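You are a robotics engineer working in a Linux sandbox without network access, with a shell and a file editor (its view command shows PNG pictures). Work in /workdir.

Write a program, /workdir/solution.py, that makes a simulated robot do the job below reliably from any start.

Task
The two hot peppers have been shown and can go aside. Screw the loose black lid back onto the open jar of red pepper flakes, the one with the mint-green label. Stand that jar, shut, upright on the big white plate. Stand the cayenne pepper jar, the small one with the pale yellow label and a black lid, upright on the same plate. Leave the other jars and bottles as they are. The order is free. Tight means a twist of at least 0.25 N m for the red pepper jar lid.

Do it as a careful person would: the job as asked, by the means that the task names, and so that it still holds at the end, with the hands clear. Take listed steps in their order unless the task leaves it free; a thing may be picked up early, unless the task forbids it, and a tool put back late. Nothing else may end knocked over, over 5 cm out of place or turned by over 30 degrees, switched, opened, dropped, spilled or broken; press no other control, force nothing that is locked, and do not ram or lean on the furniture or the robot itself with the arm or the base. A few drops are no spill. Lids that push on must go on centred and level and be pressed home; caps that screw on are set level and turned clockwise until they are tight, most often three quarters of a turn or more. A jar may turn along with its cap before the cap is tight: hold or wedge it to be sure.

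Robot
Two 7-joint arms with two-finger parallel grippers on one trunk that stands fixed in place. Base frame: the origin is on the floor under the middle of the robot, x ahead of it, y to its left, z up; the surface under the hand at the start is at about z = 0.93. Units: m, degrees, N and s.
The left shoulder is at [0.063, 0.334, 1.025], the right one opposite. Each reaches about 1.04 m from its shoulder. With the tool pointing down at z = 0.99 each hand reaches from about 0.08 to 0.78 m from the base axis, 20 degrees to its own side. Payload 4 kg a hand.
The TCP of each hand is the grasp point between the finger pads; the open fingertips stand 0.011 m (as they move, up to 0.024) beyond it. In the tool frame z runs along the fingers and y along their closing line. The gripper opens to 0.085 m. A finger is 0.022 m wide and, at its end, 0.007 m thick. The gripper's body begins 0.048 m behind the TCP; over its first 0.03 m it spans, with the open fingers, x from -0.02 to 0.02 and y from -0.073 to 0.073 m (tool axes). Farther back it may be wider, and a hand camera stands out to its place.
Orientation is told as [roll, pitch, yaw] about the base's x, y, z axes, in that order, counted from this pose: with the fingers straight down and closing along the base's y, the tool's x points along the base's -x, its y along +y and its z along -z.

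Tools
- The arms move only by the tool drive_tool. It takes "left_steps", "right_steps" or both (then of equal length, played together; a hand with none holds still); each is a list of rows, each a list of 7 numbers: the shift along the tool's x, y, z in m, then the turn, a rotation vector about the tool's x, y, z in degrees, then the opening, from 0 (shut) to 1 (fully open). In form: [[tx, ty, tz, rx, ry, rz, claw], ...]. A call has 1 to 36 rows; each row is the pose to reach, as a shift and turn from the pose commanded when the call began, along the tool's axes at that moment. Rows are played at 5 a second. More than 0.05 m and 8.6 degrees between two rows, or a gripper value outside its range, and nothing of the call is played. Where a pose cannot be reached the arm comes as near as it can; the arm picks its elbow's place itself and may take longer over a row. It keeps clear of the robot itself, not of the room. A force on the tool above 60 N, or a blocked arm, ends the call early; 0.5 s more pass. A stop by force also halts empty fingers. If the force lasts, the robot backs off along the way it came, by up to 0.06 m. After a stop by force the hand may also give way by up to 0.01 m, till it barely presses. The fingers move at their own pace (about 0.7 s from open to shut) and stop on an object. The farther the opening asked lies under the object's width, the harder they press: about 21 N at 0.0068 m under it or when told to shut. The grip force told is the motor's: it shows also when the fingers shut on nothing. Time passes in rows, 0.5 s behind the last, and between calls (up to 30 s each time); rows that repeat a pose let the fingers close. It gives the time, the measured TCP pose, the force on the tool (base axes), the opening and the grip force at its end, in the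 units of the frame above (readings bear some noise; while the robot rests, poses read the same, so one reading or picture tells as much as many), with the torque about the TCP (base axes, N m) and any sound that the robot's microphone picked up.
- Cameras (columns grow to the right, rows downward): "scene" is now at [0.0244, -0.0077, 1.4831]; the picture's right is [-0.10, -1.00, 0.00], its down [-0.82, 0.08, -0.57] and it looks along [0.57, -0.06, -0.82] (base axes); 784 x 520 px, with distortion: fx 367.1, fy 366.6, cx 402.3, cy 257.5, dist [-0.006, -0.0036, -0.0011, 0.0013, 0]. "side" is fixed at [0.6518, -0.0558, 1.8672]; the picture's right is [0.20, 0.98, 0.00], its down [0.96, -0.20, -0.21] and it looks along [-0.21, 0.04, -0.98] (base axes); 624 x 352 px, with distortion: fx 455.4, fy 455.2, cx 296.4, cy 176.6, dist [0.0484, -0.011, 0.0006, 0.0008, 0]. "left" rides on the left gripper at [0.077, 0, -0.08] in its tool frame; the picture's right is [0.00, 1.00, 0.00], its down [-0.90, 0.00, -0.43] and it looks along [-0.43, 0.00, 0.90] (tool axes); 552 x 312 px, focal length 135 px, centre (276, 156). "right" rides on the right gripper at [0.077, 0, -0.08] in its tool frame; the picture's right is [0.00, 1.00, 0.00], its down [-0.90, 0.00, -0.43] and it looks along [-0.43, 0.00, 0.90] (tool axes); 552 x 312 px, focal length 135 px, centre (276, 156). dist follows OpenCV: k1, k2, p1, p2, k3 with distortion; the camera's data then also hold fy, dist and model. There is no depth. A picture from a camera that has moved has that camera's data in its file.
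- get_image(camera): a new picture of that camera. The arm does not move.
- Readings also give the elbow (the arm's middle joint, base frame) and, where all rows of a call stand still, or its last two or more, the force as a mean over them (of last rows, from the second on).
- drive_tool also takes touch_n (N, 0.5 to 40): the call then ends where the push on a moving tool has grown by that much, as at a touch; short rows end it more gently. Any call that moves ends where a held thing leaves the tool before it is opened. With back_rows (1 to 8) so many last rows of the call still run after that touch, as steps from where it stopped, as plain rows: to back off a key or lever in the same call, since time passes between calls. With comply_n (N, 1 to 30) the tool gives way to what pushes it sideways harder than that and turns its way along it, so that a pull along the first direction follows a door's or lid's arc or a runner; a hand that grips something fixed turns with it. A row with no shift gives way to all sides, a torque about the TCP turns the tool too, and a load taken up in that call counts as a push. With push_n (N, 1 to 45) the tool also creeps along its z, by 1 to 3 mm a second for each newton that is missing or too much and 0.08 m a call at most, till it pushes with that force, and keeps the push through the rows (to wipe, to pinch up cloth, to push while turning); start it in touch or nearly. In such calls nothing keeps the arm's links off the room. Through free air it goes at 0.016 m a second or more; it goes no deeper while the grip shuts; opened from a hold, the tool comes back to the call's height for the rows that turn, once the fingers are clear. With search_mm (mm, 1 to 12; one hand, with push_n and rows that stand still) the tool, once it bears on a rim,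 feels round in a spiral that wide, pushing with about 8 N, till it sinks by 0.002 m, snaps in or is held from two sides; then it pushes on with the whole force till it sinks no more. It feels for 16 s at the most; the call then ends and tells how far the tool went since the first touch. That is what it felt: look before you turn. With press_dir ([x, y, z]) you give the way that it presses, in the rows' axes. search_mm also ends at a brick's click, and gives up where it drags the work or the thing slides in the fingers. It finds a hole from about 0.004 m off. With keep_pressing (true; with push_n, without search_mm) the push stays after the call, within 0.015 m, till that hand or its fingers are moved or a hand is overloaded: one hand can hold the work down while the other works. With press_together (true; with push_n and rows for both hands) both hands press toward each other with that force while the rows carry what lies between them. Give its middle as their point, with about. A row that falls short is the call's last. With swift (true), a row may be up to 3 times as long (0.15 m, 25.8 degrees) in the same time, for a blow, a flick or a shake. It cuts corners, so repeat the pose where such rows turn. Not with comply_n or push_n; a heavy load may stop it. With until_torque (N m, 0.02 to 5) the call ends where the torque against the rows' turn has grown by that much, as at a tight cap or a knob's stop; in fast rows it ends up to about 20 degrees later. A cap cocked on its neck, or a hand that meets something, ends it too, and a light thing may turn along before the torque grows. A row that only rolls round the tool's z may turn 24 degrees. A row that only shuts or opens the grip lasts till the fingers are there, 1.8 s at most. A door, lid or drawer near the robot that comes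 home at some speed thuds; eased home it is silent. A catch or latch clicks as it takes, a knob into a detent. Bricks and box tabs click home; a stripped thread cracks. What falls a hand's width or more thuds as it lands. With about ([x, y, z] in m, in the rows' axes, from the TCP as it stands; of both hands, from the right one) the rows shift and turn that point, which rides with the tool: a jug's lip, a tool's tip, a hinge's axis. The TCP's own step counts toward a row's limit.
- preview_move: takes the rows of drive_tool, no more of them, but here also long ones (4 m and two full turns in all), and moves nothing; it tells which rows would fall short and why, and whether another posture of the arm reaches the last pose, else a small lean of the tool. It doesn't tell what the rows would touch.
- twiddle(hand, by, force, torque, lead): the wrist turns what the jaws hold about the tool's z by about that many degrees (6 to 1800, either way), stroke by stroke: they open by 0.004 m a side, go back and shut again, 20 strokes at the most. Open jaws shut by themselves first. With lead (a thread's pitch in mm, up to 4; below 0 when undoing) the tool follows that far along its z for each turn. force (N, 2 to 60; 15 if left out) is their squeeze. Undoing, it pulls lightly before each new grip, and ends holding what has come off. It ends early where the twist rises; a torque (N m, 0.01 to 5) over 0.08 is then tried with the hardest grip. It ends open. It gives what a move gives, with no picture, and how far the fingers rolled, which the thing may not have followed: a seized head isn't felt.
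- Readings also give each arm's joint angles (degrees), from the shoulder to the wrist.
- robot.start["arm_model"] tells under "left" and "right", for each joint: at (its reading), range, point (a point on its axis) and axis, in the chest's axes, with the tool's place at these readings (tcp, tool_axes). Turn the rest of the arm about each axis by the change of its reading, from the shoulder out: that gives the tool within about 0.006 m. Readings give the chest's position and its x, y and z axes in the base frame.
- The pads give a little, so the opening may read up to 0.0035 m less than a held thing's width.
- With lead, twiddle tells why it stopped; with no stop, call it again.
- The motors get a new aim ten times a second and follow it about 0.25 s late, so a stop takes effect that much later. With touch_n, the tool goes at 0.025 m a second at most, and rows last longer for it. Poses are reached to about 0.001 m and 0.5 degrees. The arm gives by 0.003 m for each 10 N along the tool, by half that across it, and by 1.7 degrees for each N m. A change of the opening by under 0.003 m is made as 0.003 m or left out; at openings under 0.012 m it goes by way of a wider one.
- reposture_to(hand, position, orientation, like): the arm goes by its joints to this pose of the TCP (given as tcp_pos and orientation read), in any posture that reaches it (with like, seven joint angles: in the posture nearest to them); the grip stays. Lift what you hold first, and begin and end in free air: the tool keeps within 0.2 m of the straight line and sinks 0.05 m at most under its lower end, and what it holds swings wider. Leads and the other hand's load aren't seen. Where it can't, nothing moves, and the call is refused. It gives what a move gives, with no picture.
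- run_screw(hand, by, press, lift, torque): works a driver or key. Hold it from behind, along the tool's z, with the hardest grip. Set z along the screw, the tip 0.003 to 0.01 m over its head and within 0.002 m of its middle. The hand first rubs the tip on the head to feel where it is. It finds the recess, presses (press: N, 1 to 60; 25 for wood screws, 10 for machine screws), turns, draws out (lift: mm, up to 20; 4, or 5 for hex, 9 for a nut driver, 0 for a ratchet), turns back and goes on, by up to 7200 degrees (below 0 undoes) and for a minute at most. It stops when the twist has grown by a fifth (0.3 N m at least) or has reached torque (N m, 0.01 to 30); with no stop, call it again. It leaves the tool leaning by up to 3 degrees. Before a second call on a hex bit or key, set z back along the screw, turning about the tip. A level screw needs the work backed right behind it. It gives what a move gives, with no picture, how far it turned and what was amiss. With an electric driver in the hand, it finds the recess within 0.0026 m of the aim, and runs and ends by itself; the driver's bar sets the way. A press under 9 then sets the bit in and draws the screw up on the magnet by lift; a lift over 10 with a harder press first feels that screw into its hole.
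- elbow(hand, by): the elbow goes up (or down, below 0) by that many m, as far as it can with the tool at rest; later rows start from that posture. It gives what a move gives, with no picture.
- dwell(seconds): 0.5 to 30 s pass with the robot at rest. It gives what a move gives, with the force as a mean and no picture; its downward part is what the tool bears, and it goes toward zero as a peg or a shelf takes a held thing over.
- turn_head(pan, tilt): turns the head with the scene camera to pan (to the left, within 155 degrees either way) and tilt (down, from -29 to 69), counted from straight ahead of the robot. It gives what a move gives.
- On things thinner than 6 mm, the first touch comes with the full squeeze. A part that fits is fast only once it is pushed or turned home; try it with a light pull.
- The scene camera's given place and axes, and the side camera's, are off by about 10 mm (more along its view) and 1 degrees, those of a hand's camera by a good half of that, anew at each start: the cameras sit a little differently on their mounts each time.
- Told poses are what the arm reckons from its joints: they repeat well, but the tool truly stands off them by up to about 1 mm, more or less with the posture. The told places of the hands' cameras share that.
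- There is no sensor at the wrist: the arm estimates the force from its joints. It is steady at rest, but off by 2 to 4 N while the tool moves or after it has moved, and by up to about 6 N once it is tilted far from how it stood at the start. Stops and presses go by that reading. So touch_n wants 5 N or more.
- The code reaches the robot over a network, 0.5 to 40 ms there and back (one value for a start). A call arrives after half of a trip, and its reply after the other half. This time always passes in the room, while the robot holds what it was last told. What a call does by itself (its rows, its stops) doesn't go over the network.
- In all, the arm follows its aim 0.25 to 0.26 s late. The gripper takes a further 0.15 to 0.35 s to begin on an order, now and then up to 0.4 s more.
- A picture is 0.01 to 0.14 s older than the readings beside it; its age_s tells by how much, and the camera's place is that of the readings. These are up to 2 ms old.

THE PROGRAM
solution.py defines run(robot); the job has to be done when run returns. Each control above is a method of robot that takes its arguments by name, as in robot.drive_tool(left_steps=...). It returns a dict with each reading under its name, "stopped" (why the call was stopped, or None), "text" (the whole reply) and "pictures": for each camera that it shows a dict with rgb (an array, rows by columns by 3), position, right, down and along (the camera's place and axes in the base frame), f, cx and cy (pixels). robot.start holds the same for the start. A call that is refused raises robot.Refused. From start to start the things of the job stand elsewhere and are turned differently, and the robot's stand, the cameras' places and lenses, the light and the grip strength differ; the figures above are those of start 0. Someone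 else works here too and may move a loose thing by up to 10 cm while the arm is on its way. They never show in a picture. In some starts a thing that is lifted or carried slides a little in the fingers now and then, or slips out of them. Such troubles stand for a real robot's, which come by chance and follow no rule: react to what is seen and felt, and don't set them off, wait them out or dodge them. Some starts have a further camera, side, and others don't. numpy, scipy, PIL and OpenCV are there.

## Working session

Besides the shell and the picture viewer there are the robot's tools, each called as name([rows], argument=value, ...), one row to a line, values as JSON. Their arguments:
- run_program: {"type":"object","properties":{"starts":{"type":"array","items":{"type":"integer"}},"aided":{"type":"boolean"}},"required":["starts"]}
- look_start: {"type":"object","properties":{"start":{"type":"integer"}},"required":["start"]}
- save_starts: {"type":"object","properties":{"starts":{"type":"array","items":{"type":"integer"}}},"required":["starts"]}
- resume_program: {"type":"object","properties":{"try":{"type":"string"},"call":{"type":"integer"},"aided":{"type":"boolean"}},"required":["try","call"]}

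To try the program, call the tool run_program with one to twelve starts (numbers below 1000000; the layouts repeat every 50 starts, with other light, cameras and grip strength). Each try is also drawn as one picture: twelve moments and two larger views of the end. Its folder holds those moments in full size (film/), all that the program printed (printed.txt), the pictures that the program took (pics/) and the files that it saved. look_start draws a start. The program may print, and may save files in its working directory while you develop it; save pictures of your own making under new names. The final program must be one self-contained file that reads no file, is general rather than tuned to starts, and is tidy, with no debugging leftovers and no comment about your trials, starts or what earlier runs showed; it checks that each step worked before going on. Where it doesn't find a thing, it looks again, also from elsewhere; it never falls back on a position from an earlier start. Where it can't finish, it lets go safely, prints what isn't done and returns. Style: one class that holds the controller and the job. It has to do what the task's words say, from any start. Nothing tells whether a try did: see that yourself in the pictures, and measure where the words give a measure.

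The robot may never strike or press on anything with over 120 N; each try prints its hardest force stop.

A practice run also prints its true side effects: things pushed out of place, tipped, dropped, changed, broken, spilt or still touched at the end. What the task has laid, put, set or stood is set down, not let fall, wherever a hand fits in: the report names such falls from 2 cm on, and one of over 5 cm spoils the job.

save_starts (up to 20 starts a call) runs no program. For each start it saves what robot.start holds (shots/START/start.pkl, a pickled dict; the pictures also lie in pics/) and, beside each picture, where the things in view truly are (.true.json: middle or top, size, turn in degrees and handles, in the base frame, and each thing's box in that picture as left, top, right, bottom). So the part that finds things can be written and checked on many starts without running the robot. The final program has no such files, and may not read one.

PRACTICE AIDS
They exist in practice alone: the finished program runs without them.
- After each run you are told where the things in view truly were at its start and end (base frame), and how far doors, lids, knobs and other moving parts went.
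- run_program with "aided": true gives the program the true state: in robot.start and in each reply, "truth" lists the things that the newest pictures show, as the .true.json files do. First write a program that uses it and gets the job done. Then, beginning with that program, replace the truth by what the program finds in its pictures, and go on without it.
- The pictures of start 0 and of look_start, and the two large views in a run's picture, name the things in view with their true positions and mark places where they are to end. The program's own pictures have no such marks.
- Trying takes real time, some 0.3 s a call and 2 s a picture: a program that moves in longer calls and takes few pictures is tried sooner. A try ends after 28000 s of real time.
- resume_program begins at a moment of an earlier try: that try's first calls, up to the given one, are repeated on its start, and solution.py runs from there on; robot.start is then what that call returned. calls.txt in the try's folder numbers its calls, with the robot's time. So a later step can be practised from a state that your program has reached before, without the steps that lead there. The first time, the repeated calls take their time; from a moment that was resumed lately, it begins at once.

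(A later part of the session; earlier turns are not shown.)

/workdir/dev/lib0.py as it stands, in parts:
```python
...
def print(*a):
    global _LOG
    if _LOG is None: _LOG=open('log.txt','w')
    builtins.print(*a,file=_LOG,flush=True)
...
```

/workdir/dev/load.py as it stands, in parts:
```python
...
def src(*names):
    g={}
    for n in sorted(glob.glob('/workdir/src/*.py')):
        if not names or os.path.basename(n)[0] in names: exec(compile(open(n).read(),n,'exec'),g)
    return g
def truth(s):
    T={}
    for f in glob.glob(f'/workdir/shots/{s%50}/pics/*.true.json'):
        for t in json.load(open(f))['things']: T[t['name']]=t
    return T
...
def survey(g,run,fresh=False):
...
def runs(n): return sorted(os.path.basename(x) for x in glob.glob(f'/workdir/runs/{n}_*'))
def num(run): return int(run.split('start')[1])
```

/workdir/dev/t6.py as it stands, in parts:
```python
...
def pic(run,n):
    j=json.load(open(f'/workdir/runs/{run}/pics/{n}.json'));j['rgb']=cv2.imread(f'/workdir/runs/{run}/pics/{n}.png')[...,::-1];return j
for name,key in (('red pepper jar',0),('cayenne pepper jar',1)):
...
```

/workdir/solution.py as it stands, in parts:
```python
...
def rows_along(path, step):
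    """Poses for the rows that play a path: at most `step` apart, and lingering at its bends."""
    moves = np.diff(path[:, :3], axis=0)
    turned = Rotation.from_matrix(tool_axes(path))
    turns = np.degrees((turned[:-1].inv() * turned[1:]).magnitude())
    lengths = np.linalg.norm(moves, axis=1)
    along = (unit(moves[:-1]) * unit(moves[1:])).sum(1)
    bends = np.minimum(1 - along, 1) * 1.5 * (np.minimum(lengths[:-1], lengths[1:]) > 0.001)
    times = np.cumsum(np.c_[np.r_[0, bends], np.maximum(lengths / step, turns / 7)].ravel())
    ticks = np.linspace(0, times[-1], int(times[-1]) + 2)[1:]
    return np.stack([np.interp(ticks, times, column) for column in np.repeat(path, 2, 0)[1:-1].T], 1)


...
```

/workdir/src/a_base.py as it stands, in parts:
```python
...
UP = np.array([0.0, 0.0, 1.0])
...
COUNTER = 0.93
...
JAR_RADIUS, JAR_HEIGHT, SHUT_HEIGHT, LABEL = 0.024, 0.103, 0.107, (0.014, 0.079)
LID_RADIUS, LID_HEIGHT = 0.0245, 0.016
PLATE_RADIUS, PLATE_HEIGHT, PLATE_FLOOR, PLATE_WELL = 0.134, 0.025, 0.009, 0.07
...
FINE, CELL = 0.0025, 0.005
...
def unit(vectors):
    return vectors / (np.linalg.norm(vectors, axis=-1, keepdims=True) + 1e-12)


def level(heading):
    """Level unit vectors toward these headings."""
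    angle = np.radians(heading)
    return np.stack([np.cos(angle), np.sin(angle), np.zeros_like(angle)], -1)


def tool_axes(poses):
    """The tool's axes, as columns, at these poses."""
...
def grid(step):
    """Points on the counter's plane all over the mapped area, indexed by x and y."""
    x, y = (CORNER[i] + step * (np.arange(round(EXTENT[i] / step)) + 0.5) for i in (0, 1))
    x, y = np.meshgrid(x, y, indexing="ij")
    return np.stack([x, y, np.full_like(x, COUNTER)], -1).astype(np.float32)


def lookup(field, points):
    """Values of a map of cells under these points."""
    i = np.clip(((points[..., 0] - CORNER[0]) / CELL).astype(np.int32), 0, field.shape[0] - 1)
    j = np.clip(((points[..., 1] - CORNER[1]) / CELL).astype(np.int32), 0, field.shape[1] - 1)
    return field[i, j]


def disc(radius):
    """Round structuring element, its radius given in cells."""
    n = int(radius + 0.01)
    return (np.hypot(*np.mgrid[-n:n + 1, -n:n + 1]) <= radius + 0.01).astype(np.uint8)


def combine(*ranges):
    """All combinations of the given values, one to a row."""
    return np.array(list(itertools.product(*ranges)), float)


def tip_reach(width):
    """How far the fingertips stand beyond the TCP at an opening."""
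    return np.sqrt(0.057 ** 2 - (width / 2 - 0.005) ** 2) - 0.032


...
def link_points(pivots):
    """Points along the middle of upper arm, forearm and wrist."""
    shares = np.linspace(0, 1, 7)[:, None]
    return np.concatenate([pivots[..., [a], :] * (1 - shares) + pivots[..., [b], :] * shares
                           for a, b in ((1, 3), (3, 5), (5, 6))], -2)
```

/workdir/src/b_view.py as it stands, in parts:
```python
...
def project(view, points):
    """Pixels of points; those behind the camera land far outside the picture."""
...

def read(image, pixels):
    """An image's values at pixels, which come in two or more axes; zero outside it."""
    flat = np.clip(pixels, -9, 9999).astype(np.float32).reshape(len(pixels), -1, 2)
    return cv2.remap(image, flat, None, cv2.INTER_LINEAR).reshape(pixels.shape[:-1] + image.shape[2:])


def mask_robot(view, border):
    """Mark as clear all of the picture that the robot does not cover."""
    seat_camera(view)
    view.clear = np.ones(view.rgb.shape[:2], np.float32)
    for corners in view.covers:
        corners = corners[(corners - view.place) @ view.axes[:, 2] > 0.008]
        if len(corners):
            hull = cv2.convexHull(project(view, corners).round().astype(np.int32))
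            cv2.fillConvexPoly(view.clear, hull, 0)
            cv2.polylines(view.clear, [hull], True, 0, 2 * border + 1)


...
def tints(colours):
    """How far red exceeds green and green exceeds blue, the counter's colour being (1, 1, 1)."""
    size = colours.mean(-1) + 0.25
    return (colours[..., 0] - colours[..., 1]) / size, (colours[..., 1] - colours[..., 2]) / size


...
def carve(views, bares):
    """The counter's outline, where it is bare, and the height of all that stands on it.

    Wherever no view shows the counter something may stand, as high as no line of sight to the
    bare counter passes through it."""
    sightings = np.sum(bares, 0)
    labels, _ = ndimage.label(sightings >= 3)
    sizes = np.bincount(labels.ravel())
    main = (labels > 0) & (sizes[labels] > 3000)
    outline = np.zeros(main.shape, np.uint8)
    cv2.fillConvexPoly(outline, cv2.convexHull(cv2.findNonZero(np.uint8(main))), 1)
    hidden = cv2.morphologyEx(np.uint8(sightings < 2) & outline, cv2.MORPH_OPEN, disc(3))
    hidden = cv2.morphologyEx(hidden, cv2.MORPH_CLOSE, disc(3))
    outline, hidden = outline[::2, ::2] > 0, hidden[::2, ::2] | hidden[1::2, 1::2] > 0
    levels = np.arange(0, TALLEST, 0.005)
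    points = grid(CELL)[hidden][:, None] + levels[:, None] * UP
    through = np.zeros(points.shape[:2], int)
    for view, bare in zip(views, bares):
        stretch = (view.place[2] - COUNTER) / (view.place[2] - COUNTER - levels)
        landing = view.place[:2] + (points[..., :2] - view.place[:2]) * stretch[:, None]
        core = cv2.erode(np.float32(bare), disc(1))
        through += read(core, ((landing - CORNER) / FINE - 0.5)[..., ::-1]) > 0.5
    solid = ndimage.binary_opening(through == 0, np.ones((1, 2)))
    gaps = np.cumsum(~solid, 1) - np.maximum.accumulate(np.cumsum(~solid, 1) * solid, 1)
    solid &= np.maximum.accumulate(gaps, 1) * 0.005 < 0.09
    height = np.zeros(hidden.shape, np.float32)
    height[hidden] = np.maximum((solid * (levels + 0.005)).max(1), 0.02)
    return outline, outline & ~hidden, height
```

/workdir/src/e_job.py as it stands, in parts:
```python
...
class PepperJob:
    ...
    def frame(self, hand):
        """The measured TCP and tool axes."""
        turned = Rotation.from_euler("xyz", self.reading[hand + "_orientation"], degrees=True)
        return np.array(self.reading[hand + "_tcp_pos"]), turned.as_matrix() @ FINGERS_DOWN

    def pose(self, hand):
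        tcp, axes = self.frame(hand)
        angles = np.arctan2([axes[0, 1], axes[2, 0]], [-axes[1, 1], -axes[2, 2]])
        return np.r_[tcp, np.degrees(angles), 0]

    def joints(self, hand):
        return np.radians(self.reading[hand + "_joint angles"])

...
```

View /workdir/pics/v.png

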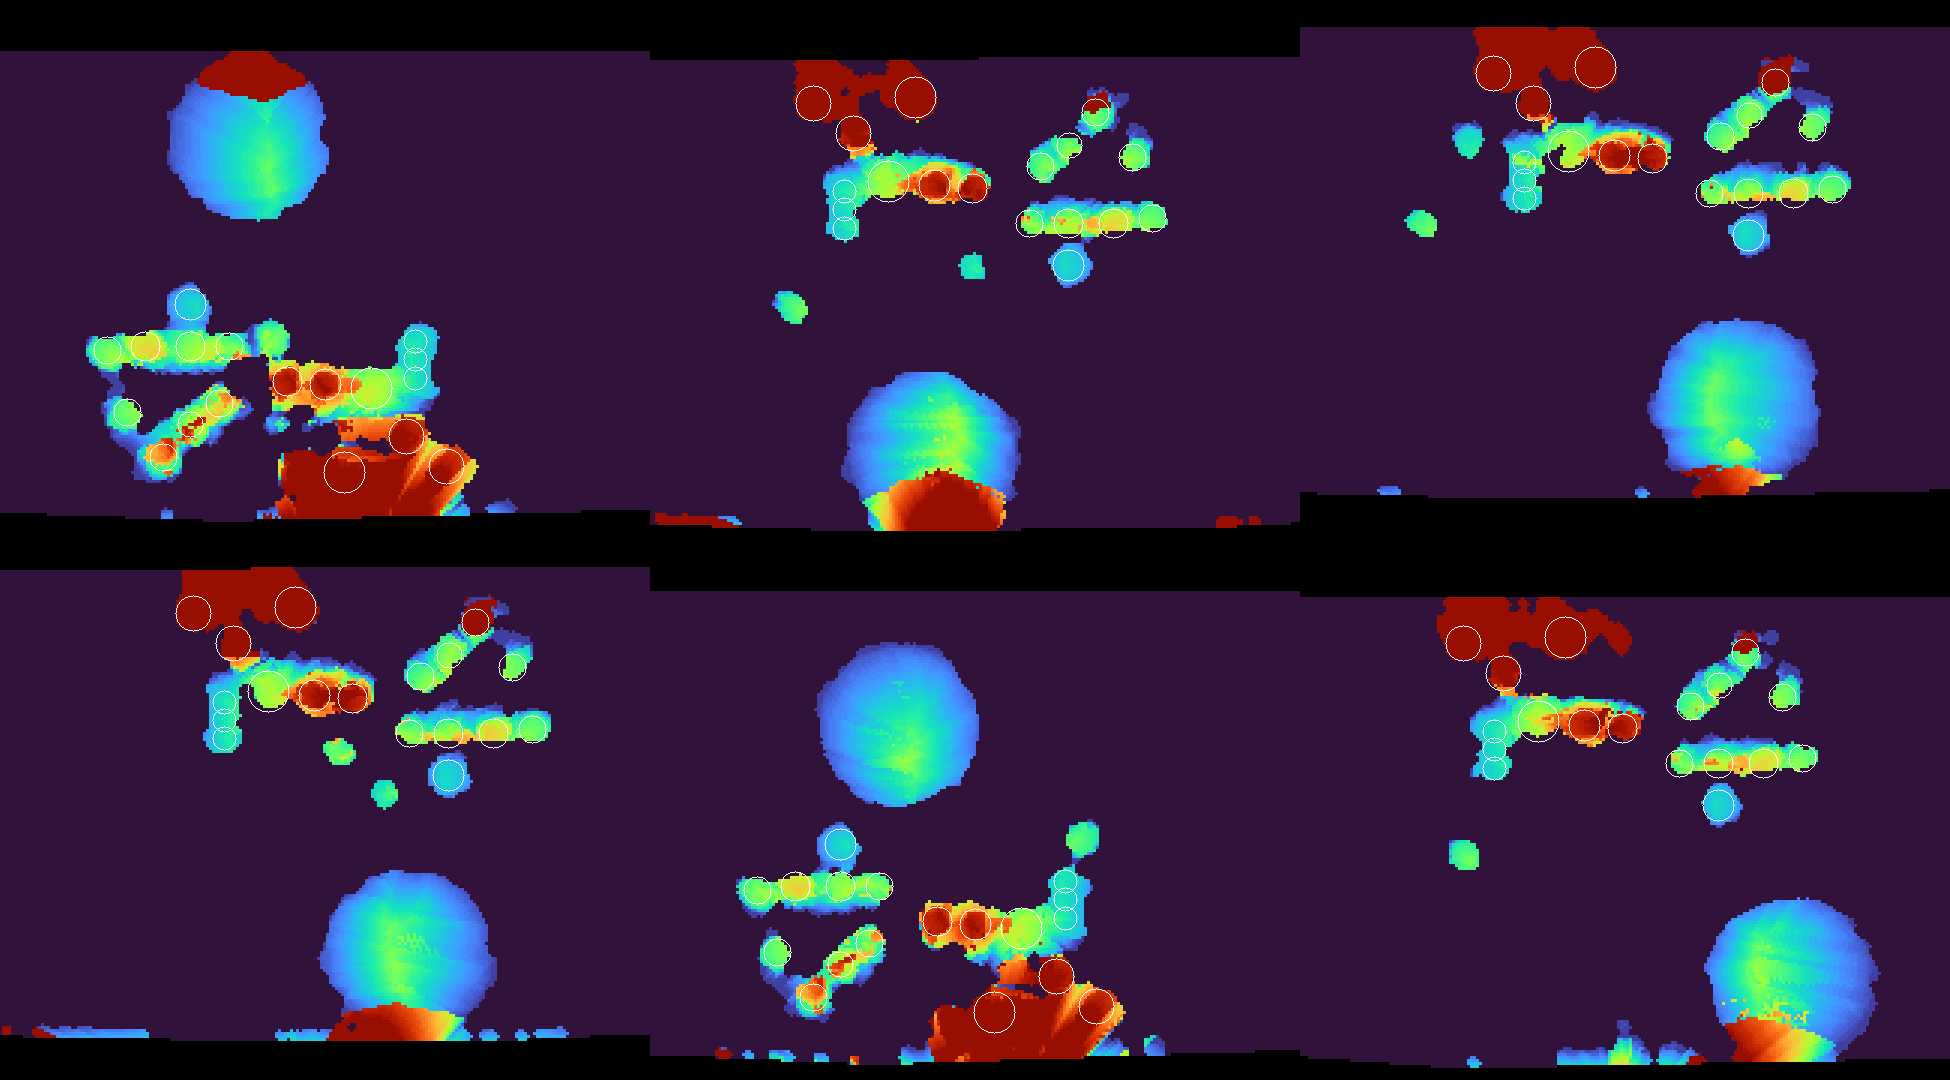

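```bash
cd /workdir && python3 - <<'E'
s=open('/workdir/src/b_view.py').read()
s=s.replace('''    hidden = cv2.morphologyEx(np.uint8(sightings < 2) & outline, cv2.MORPH_OPEN, disc(3))
    hidden = cv2.morphologyEx(hidden, cv2.MORPH_CLOSE, disc(3))
''','''    hidden = cv2.morphologyEx(np.uint8(sightings < 2) & outline, cv2.MORPH_OPEN, disc(3))
    inland = hidden & cv2.erode(outline, disc(14), borderValue=0)
    hidden = cv2.morphologyEx(hidden & cv2.dilate(inland, disc(14)), cv2.MORPH_CLOSE, disc(3))
''').replace("    return outline, outline & ~hidden, height","    return outline, height").replace("The counter's outline, where it is bare, and the height","The counter's outline and the height")
open('/workdir/src/b_view.py','w').write(s)
E
cat > src/c_find.py <<'E'


# ---------------------------------------------------------------- finding things

# What shows of a thing: colour, radius, lower and upper end, and whether its end face has that colour.
MINT_LABEL = ("mint", JAR_RADIUS, *LABEL, False)
YELLOW_LABEL = ("yellow", JAR_RADIUS, *LABEL, False)
LID_ON_JAR = ("black", LID_RADIUS, SHUT_HEIGHT - LID_HEIGHT, SHUT_HEIGHT, True)
LOOSE_LID = ("black", LID_RADIUS, 0.0, LID_HEIGHT, True)
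PLATE_RIM = ("white", PLATE_RADIUS, PLATE_HEIGHT - 0.001, PLATE_HEIGHT, True)


def make_thing(name, looks, radius, height):
    """A round thing; `foot` is the middle of its underside and `axis` leads from there to its top."""
    return SimpleNamespace(name=name, looks=looks, radius=radius, height=height, foot=None, axis=UP)


def mark_colours(view, white):
    """Rate each pixel for the colours looked for; `white` is the counter's colour in this view."""
    def ramp(values, none, full):
        return np.clip((values - none) / (full - none), 0, 1)

    colours = cv2.GaussianBlur(view.rgb, (0, 0), 0.6) / np.float32(white)
    warm, yellow = tints(colours)
    light = colours.mean(2)
    view.colours = {
        "mint": ramp(warm, -0.03, -0.14) * ramp(warm, -0.36, -0.28) * ramp(np.abs(yellow), 0.15, 0.09)
        * ramp(light, 0.3, 0.55),
        "yellow": ramp(yellow, 0.04, 0.14) * ramp(yellow, 0.33, 0.25) * ramp(np.abs(warm - 0.01), 0.18, 0.1)
        * ramp(light, 0.4, 0.65),
        "black": ramp(light, 0.95, 0.45) * ramp(np.hypot(warm + 0.03, yellow + 0.02), 0.16, 0.08),
        "white": ramp(light, 0.9, 1.25) * ramp(np.hypot(warm + 0.04, yellow + 0.01), 0.16, 0.1)}


def outline_fit(view, look, feet, axes, blur):
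    """For each place, how much better the look's colour holds inside its outline than outside,
    and how much this view has to say about it."""
    colour, radius, low, high, faced = look
    toward = view.place - feet - axes * (low + high) / 2
    along = (toward * axes).sum(1, keepdims=True)
    front = unit(toward - along * axes)
    edge = np.arccos(np.minimum(1, radius / ((toward * front).sum(1, keepdims=True) + 1e-9)))
    far, near = np.where(along > 0, low, high), np.where(along > 0, high, low)
    arc, side = np.linspace(0, 1, 10, endpoint=False), np.linspace(0, 1, 5, endpoint=False)
    back = 2 * np.pi - 2 * edge if faced else -2 * edge
    angles = np.c_[edge * (2 * arc - 1), edge + 0 * side, edge + back * arc, -edge + 0 * side][..., None]
    heights = np.c_[far + 0 * arc, far + (near - far) * side, near + 0 * arc, near + (far - near) * side]
    corners = project(view, feet[:, None] + heights[..., None] * axes[:, None] + radius * (
        np.cos(angles) * front[:, None] + np.sin(angles) * np.cross(axes, front)[:, None]))
    sides = np.roll(corners, -1, 1) - corners
    lengths, middles = np.linalg.norm(sides, axis=-1), corners + sides / 2
    area = (middles[..., 0] * sides[..., 1]).sum(1)
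    outward = unit(sides)[..., ::-1] * (1, -1) * np.sign(area)[:, None, None]
    around = lengths.sum(1) + 1e-6
    thickness = np.abs(area) / around
    offset = np.maximum(1.3, blur * view.focal[0] / np.linalg.norm(toward, axis=1))
    core, inside, outside = (middles + outward * shift[:, None, None] for shift in (-thickness, -offset, offset))
    shown = lengths * (read(view.clear, inside) > 0.99) * (read(view.clear, outside) > 0.99)
    rating = view.colours[colour]
    contrast = 0.7 * read(rating, inside) + 0.3 * read(rating, core) - read(rating, outside)
    fit = (contrast * shown).sum(1) / np.maximum(shown.sum(1), 0.6 * around)
    return fit, np.clip(thickness / 2 - 0.6, 0, 2) * shown.sum(1) / around


def fit_thing(views, looks, feet, axes, blur):
    """How well the thing fits at each place: its looks' fit, for which the better views count more."""
    axes = np.broadcast_to(axes, feet.shape)
    total = 0
    for look, share in zip(looks, (1.0, 0.6)):
        fits, says = np.array([outline_fit(view, look, feet, axes, blur) for view in views]).swapaxes(0, 1)
        says = says * (np.clip(fits, 0, 1) ** 2 + 0.02)
        total = total + share * (fits * says).sum(0) / (says.sum(0) + 0.005 * len(views))
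    return total / (1.0, 1.6)[len(looks) - 1]


def refine(views, looks, foot, axis, reach=0.006):
    """The best place near a given one at the same height, and its fit."""
    while True:
        steps = np.linspace(-reach, reach, 7)
        feet = foot + combine(steps, steps, [0])
        fits = fit_thing(views, looks, feet, axis, max(0.002, reach / 3))
        foot = feet[fits.argmax()]
        reach /= 3
        if reach < 0.0005:
            return foot, fits.max()


def likely_spots(views, look, spots, count):
    """Those of the spots over which the views show most of the look's colour."""
    colour, radius, low, high, _ = look
    probes = spots[:, None] + np.c_[0.6 * radius * level(np.arange(0, 360, 90))[:, :2],
                                    np.full(4, min(0.035, (low + high) / 2))]
    amount, seen = 0, 1
    for view in views:
        pixels = project(view, probes.reshape(1, -1, 3)[0].reshape(-1, 4, 3)).swapaxes(0, 1)
        clear = read(view.clear, pixels)
        amount, seen = amount + (read(view.colours[colour], pixels) * clear).sum(0), seen + clear.sum(0)
    return spots[np.argsort(-amount / (seen + len(views) / 2))[:count]]
E
python3 - <<'E'
s=open('/workdir/src/c_find.py').read()
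s=s.replace("project(view, probes.reshape(1, -1, 3)[0].reshape(-1, 4, 3)).swapaxes(0, 1)","project(view, probes)").replace("(read(view.colours[colour], pixels) * clear).sum(0), seen + clear.sum(0)","(read(view.colours[colour], pixels) * clear).sum(1), seen + clear.sum(1)")
open('/workdir/src/c_find.py','w').write(s)
E
cat > dev/t8.py <<'E'
from load import *
g=src();out=[]
K={'red pepper jar':[g['MINT_LABEL']],'cayenne pepper jar':[g['YELLOW_LABEL'],g['LID_ON_JAR']],'red pepper jar lid':[g['LOOSE_LID']],'dinner plate':[g['PLATE_RIM']]}
for run in runs('011'):
    J,V=survey(g,run);W,o,bare,H=pickle.load(open(f'/tmp/M_{run}.pkl','rb'));T=truth(num(run))
    for v,w in zip(V,W):g['mark_colours'](v,w)
    S=g['grid'](0.005)[o];t=time.time();L=[]
    for n,looks in K.items():
        C=g['likely_spots'](V,looks[0],S,1500);f=g['fit_thing'](V,looks,C,g['UP'],0.004)
        p,s=g['refine'](V,looks,C[f.argmax()],g['UP'])
        far=np.linalg.norm(C-p,axis=1)>0.04;p2,s2=g['refine'](V,looks,C[far][f[far].argmax()],g['UP']) if far.any() else (p,0)
        L.append('%s %.2f/%.2f %s'%(n[-9:],s,s2,((p[:2]-T[n]['centre'][:2])*1000).round(1) if n in T else p))
    print(run[9:],round(time.time()-t),*L,sep=' | ')
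E
cd dev; python3 t8.py
```

```text
Traceback (most recent call last):
  File "/workdir/dev/t8.py", line 9, in <module>
    C=g['likely_spots'](V,looks[0],S,1500);f=g['fit_thing'](V,looks,C,g['UP'],0.004)
  File "/workdir/src/c_find.py", line 96, in likely_spots
    clear = read(view.clear, pixels)
  File "/workdir/src/b_view.py", line 49, in read
    return cv2.remap(image, flat, None, cv2.INTER_LINEAR).reshape(pixels.shape[:-1] + image.shape[2:])
           ~~~~~~~~~^^^^^^^^^^^^^^^^^^^^^^^^^^^^^^^^^^^^^
cv2.error: OpenCV(4.12.0) /io/opencv/modules/imgproc/src/imgwarp.cpp:1713: error: (-215:Assertion failed) dst.cols < SHRT_MAX && dst.rows < SHRT_MAX && src.cols < SHRT_MAX && src.rows < SHRT_MAX in function 'remap'
```

```bash
cd /workdir && python3 - <<'E'
s=open('/workdir/src/b_view.py').read()
a=s.index('def read(');b=s.index('def mask_robot')
s=s[:a]+'''def read(image, pixels):
    """An image's values at these pixels; zero outside it."""
    flat = np.clip(pixels, -9, 9999).astype(np.float32).reshape(-1, 2)
    block = np.pad(flat, ((0, 256 - len(flat) % 256), (0, 0))).reshape(-1, 256, 2)
    values = cv2.remap(image, block, None, cv2.INTER_LINEAR).reshape((-1,) + image.shape[2:])
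    return values[:len(flat)].reshape(pixels.shape[:-1] + image.shape[2:])


'''+s[b:]
open('/workdir/src/b_view.py','w').write(s)
E
cd dev; python3 t8.py
```

```text
209 | 3 | epper jar 0.13/0.10 [432.9 109.6] | epper jar 0.53/0.22 [-0.5 -1.7] | r jar lid 0.73/0.40 [ 0.698 -0.078  0.93 ] | ner plate 0.41/0.20 [-1.1  1.4]
213 | 3 | epper jar 0.59/0.11 [-0.8 -0.7] | epper jar 0.65/0.20 [ 1.2 -2.3] | r jar lid 0.81/0.43 [-0.3 -1.8] | ner plate 0.54/0.20 [5.2 1.5]
214 | 3 | epper jar 0.52/0.32 [-1.5 -0.3] | epper jar 0.65/0.18 [ 0.2 -1.3] | r jar lid 0.76/0.30 [-0.7 -0.5] | ner plate 0.41/0.23 [4.3 0.3]
218 | 3 | epper jar 0.49/0.09 [-2.3  1.2] | epper jar 0.55/0.24 [-1.8 -4.6] | r jar lid 0.78/0.34 [-2.3 -1.6] | ner plate 0.46/0.19 [ 1.6 -2.6]
221 | 3 | epper jar 0.46/0.10 [ 1.1 -0.5] | epper jar 0.61/0.21 [-0.8 -1.7] | r jar lid 0.81/0.35 [-0.7 -1.8] | ner plate 0.45/0.20 [0.8 0.6]
236 | 3 | epper jar 0.52/0.08 [-2.9 -1.8] | epper jar 0.59/0.24 [-2.5 -2.1] | r jar lid 0.78/0.30 [-2.1 -1.6] | ner plate 0.45/0.22 [ 3.3 -1.3]
244 | 3 | epper jar 0.11/0.10 [416.1   1.8] | epper jar 0.61/0.23 [-0.1  1.7] | r jar lid 0.75/0.42 [ 0.699 -0.08   0.93 ] | ner plate 0.40/0.23 [-4.5 -0.6]
247 | 3 | epper jar 0.53/0.10 [0.6 0.4] | epper jar 0.64/0.21 [ 1.9 -2.9] | r jar lid 0.78/0.53 [ 0.5 -0.9] | ner plate 0.53/0.18 [-0.4 -1.7]
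```

```bash
cd /workdir/dev && cat > t9.py <<'E'
from load import *
g=src();rows=[]
for run in ('011_start209','011_start244'):
    J,V=survey(g,run);W,o,bare,H=pickle.load(open(f'/tmp/M_{run}.pkl','rb'));T=truth(num(run))
    c=np.array(T['red pepper jar']['centre']);c[2]=.93;ims=[]
    for v,w in zip(V,W):
        g['mark_colours'](v,w);f,s=g['outline_fit'](v,g['MINT_LABEL'],c[None],g['UP'][None],.002)
        if s[0]>0.05:
            px=g['project'](v,c+[0,0,.05]);k=int(0.13*v.focal[0]/np.linalg.norm(v.place-c))
            im=cv2.resize(cv2.getRectSubPix(v.rgb,(2*k,2*k),tuple(px)),(220,220),interpolation=cv2.INTER_CUBIC).clip(0,255).astype(np.uint8)[...,::-1].copy()
            cv2.putText(im,'%.2f %.2f'%(f[0],s[0]),(3,15),0,.5,(0,255,255));cv2.putText(im,'%.2f %.2f'%tuple(v.place[:2]),(3,210),0,.5,(0,255,255));ims.append(im)
    rows.append(np.hstack((ims+[np.zeros_like(im)]*8)[:8]))
    im=[cv2.imread(f'/workdir/runs/{run}/pics/{n}.png') for n in('000_left','000_right')]
    rows.append(np.hstack(im+[np.zeros((312,1760-1104,3),np.uint8)]))
cv2.imwrite('/workdir/pics/v.png',np.vstack(rows))
E
python3 t9.py
```

```text
(no output)
```

View /workdir/pics/v.png

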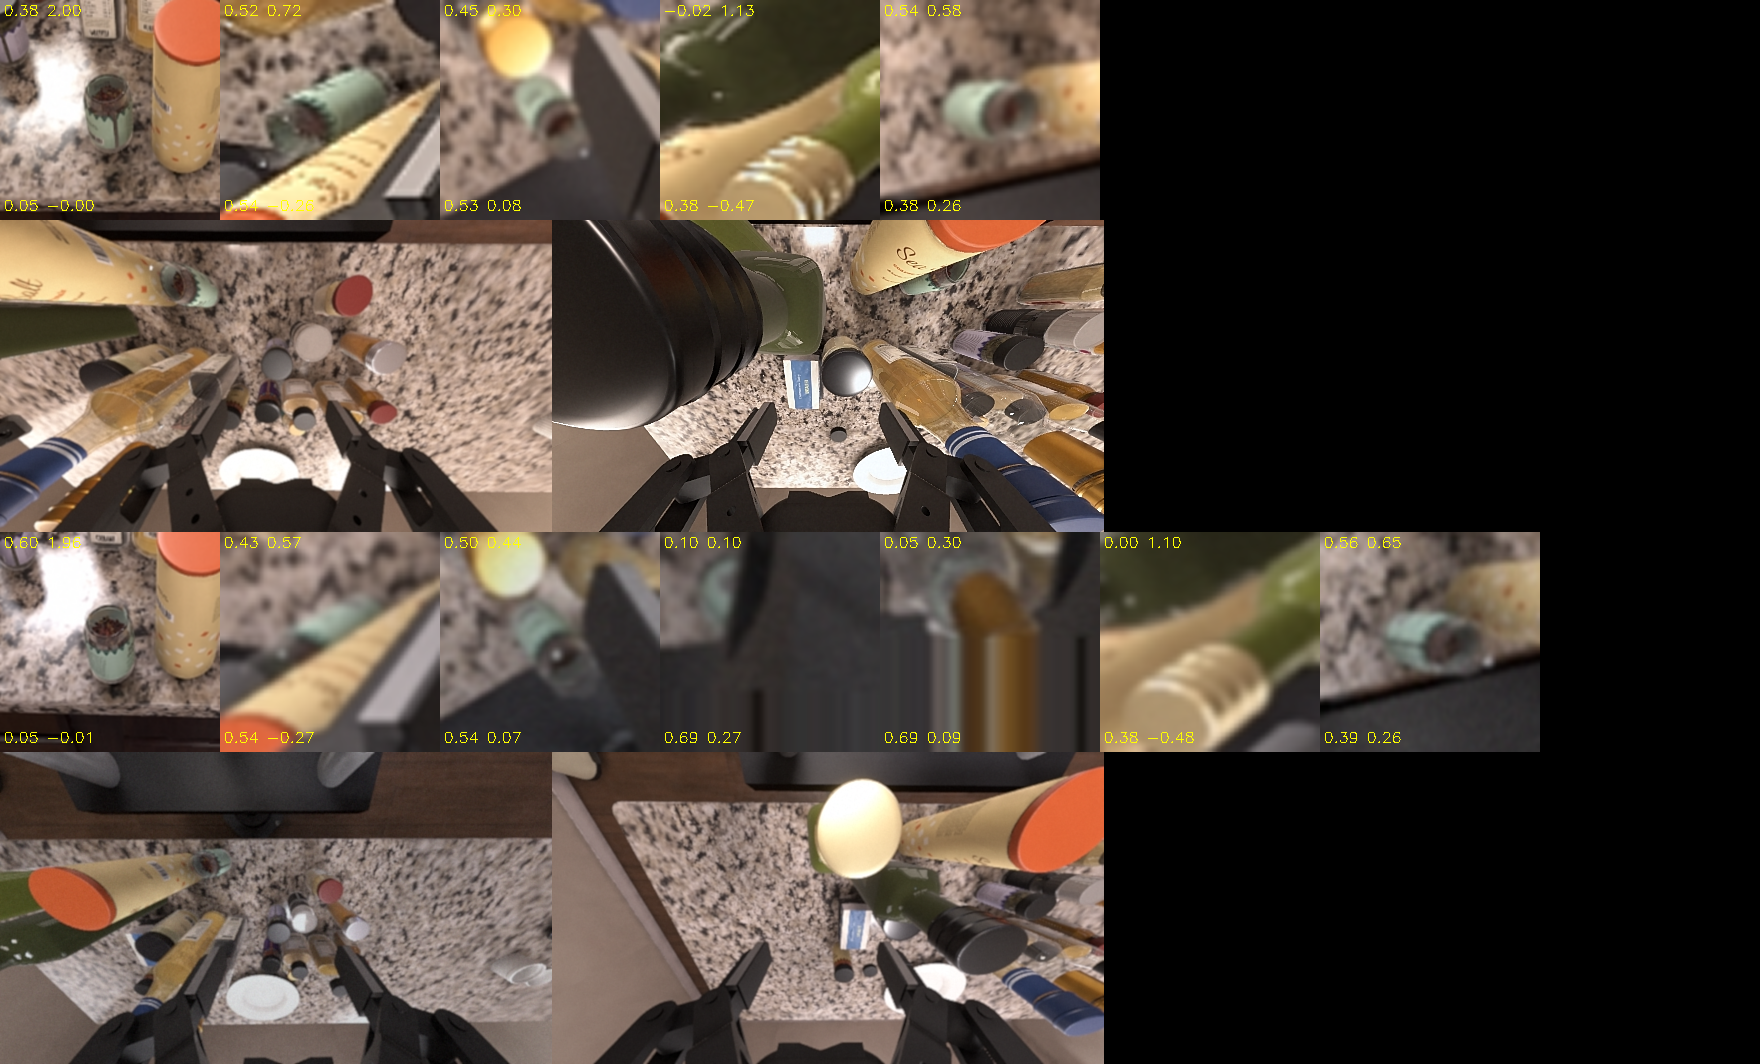

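```bash
cd /workdir && python3 - <<'E'
s=open('/workdir/src/c_find.py').read()
a=s.index('def likely_spots')
s=s[:a]+'''def likely_cells(views, look, allowed, count):
    """Those of the allowed cells over which the views show a patch of the look's colour."""
    colour, radius, low, high, _ = look
    points = grid(CELL) + UP * min(0.04, (low + high) / 2)
    amount, seen = 0, len(views) / 8
    for view in views:
        pixels = project(view, points)
        clear = read(view.clear, pixels)
        amount, seen = amount + read(view.colours[colour], pixels) * clear, seen + clear
    near, wide = (ndimage.gaussian_filter(amount / seen, k * radius / CELL) for k in (0.4, 1.4))
    return grid(CELL)[allowed][np.argsort((wide - near)[allowed])[:count]].astype(float)


def top_of(thing):
    return thing.foot + thing.axis * thing.height


def thing_points(thing):
    """Points on a thing's surface."""
    first = unit(np.cross(thing.axis, (0.6, 0.8, 0.01)))
    ring = level(np.arange(0, 360, 30))[:, :2] @ np.array([first, np.cross(thing.axis, first)])
    heights = np.linspace(0, thing.height, int(thing.height / 0.02) + 2)
    return thing.foot + (heights[:, None, None] * thing.axis + thing.radius * ring).reshape(-1, 3)


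def distance_map(thing):
    """How far each cell lies from the thing's outline on the counter; below zero under it."""
    offsets = (grid(CELL) - thing.foot)[..., :2]
    if abs(thing.axis[2]) > 0.7:
        return np.linalg.norm(offsets, axis=-1) - thing.radius
    along = offsets @ unit(thing.axis[:2])
    across = np.abs(offsets @ unit(np.cross(thing.axis, UP)[:2]))
    return np.maximum(across - thing.radius, np.abs(along - thing.height / 2) - thing.height / 2)
'''
open('/workdir/src/c_find.py','w').write(s)
E
cat > src/d_plan.py <<'E'


# ---------------------------------------------------------------- paths and grips

FAST, SLOW = 0.04, 0.015            # the way made in one row
SNUG, ROOMY = 0.005, 0.02           # the room kept beside things
WIDE_GRIP, NARROW_GRIP = 0.074, 0.062
HEADINGS = np.arange(-165, 166, 15)
JAR_GRIPS = {75: 0.055, 60: 0.06, 45: 0.07, 25: 0.078, 0: 0.079}    # tilt: height of the grip
LID_GRIP = 0.024                    # height of the TCP over the lower edge of a lid gripped from above
LID_SEATED = 0.093                  # height of that edge on the jar before the first turn
FLIP_TILTS = (55, -35)
STROKE = 40                         # the lid is turned from so many degrees before the holding hand's heading to as many behind
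TWIST_ASKED, TWIST_ENOUGH = 0.55, 0.36


def rows_along(path, step):
    """Poses for the rows that play a path: at most `step` apart, and lingering at its bends."""
    moves = np.diff(path[:, :3], axis=0)
    turned = Rotation.from_matrix(tool_axes(path))
    turns = np.degrees((turned[:-1].inv() * turned[1:]).magnitude())
    lengths = np.linalg.norm(moves, axis=1)
    along = (unit(moves[:-1]) * unit(moves[1:])).sum(1)
    bends = np.minimum(1 - along, 1) * 1.5 * (np.minimum(lengths[:-1], lengths[1:]) > 0.002)
    efforts = np.maximum(lengths / step, turns / min(7, 350 * step))
    times = np.cumsum(np.c_[np.r_[0, bends], efforts].ravel())
    ticks = np.linspace(0, times[-1], int(times[-1]) + 2)[1:]
    return np.stack([np.interp(ticks, times, column) for column in np.repeat(path, 2, 0)[1:-1].T], 1)


def between(starts, ends, count):
    """Straight paths of that many poses from the starts to the ends."""
    starts, ends = np.atleast_2d(starts)[:, None], np.atleast_2d(ends)[:, None]
    return starts + (ends - starts) * np.linspace(0, 1, count)[:, None]


def shifted(pose, shift):
    return pose + np.r_[shift, 0, 0, 0]


def widen(heights, margin):
    """The z that keeps this margin from everything on a map of heights."""
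    heights = cv2.dilate(heights, disc(margin / CELL))
    return COUNTER + heights + min(margin, 0.015) * (heights > 0)


def lowest(poses, body, ceiling):
    """The lowest z of the TCP at which the body's points stay above a map, for each pose."""
    flat = poses.reshape(-1, 6)
    result = []
    for part in np.array_split(flat, len(flat) // 1500 + 1):
        points = body.astype(np.float32) @ tool_axes(part).astype(np.float32).transpose(0, 2, 1)
        points[..., :2] += part[:, None, :2].astype(np.float32)
        result.append((lookup(ceiling, points) - points[..., 2]).max(1))
    return np.concatenate(result).reshape(poses.shape[:-1])


def hop(paths, needed):
    """Paths that rise from their first pose, keep above the needed z and sink to their last."""
    needed = ndimage.maximum_filter1d(needed, 3, axis=1)
    raised = paths.copy()
    raised[..., 2] = np.minimum(np.maximum.accumulate(needed, 1), np.maximum.accumulate(needed[:, ::-1], 1)[:, ::-1])
    return np.concatenate([paths[:, :1], raised, paths[:, -1:]], 1)


def strain(arm, joints, pivots, shortfall, ceiling):
    """A cost for postures: infinite where the arm falls short or its links come near the map."""
    spare = np.degrees(np.minimum(joints - arm.limits[:, 0], arm.limits[:, 1] - joints))
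    spare[..., 3] = np.minimum(spare[..., 3], np.degrees(joints[..., 3]) / 2.5)
    links = link_points(pivots)
    room = (links[..., 2] - 0.045 - lookup(ceiling, links))[..., 2:].min(-1)
    cost = 0.02 * np.maximum(0, 14 - spare.min(-1)) + 5 * np.maximum(0, 0.04 - room)
    return np.where((shortfall < 0.003) & (spare.min(-1) > 2) & (room > 0), cost, np.inf)


def lid_grip(tilt):
    """From the middle of a lying lid's underside to the TCP: how far back and how far up."""
    sin, cos = np.sin(np.radians(abs(tilt))), np.cos(np.radians(tilt))
    tip = tip_reach(2 * LID_RADIUS)
    return np.sign(tilt) * max(0, tip * sin - 0.011 * cos), tip * cos + 0.011 * sin + LID_GRIP - tip


def lid_pose(foot, heading, tilt):
    back, up = lid_grip(tilt)
    return np.r_[foot - back * level(heading) + up * UP, heading, tilt, 0]


def grips_on(thing):
    """The poses in which a thing can be gripped, and a cost for each."""
    if thing.name == "lid":
        choices = combine(HEADINGS, (0, 30, 50))
        return np.array([lid_pose(thing.foot, *choice) for choice in choices]), choices[:, 1] / 200
    if thing.axis[2] < 0.7:
        heading = np.degrees(np.arctan2(thing.axis[1], thing.axis[0]))
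        choices = combine((heading, heading - 360 * np.sign(heading)), (-15, -30, -45))
        point = thing.foot + 0.06 * thing.axis + 0.004 * UP
        return np.array([np.r_[point, choice, 0] for choice in choices]), -choices[:, 1] / 200
    choices = combine(HEADINGS, JAR_GRIPS, (0, 0.006))
    poses = [np.r_[thing.foot + (JAR_GRIPS[tilt] + higher) * UP, heading, tilt, 0] for heading, tilt, higher in choices]
    return np.array(poses), (1 - choices[:, 1] / 75) ** 2 + 10 * choices[:, 2]


def hold_of(thing, tcp, axes):
    """The thing as it sits between the fingers, in the tool frame."""
    return SimpleNamespace(**{**vars(thing), "foot": (thing.foot - tcp) @ axes * (1, 0, 1),
                              "axis": unit(thing.axis @ axes * (1, 0, 1))})


def setting_down(hold, spots, headings):
    """The poses that stand a held thing upright on the spots, for all spots and headings."""
    tilt = np.degrees(np.arctan2(hold.axis[0], -hold.axis[2]))
    poses = np.array([np.r_[spot, heading, tilt, 0] for spot in spots for heading in headings])
    poses[:, :3] -= tool_axes(poses) @ hold.foot
    return poses
E
```

```text
(no output)
```

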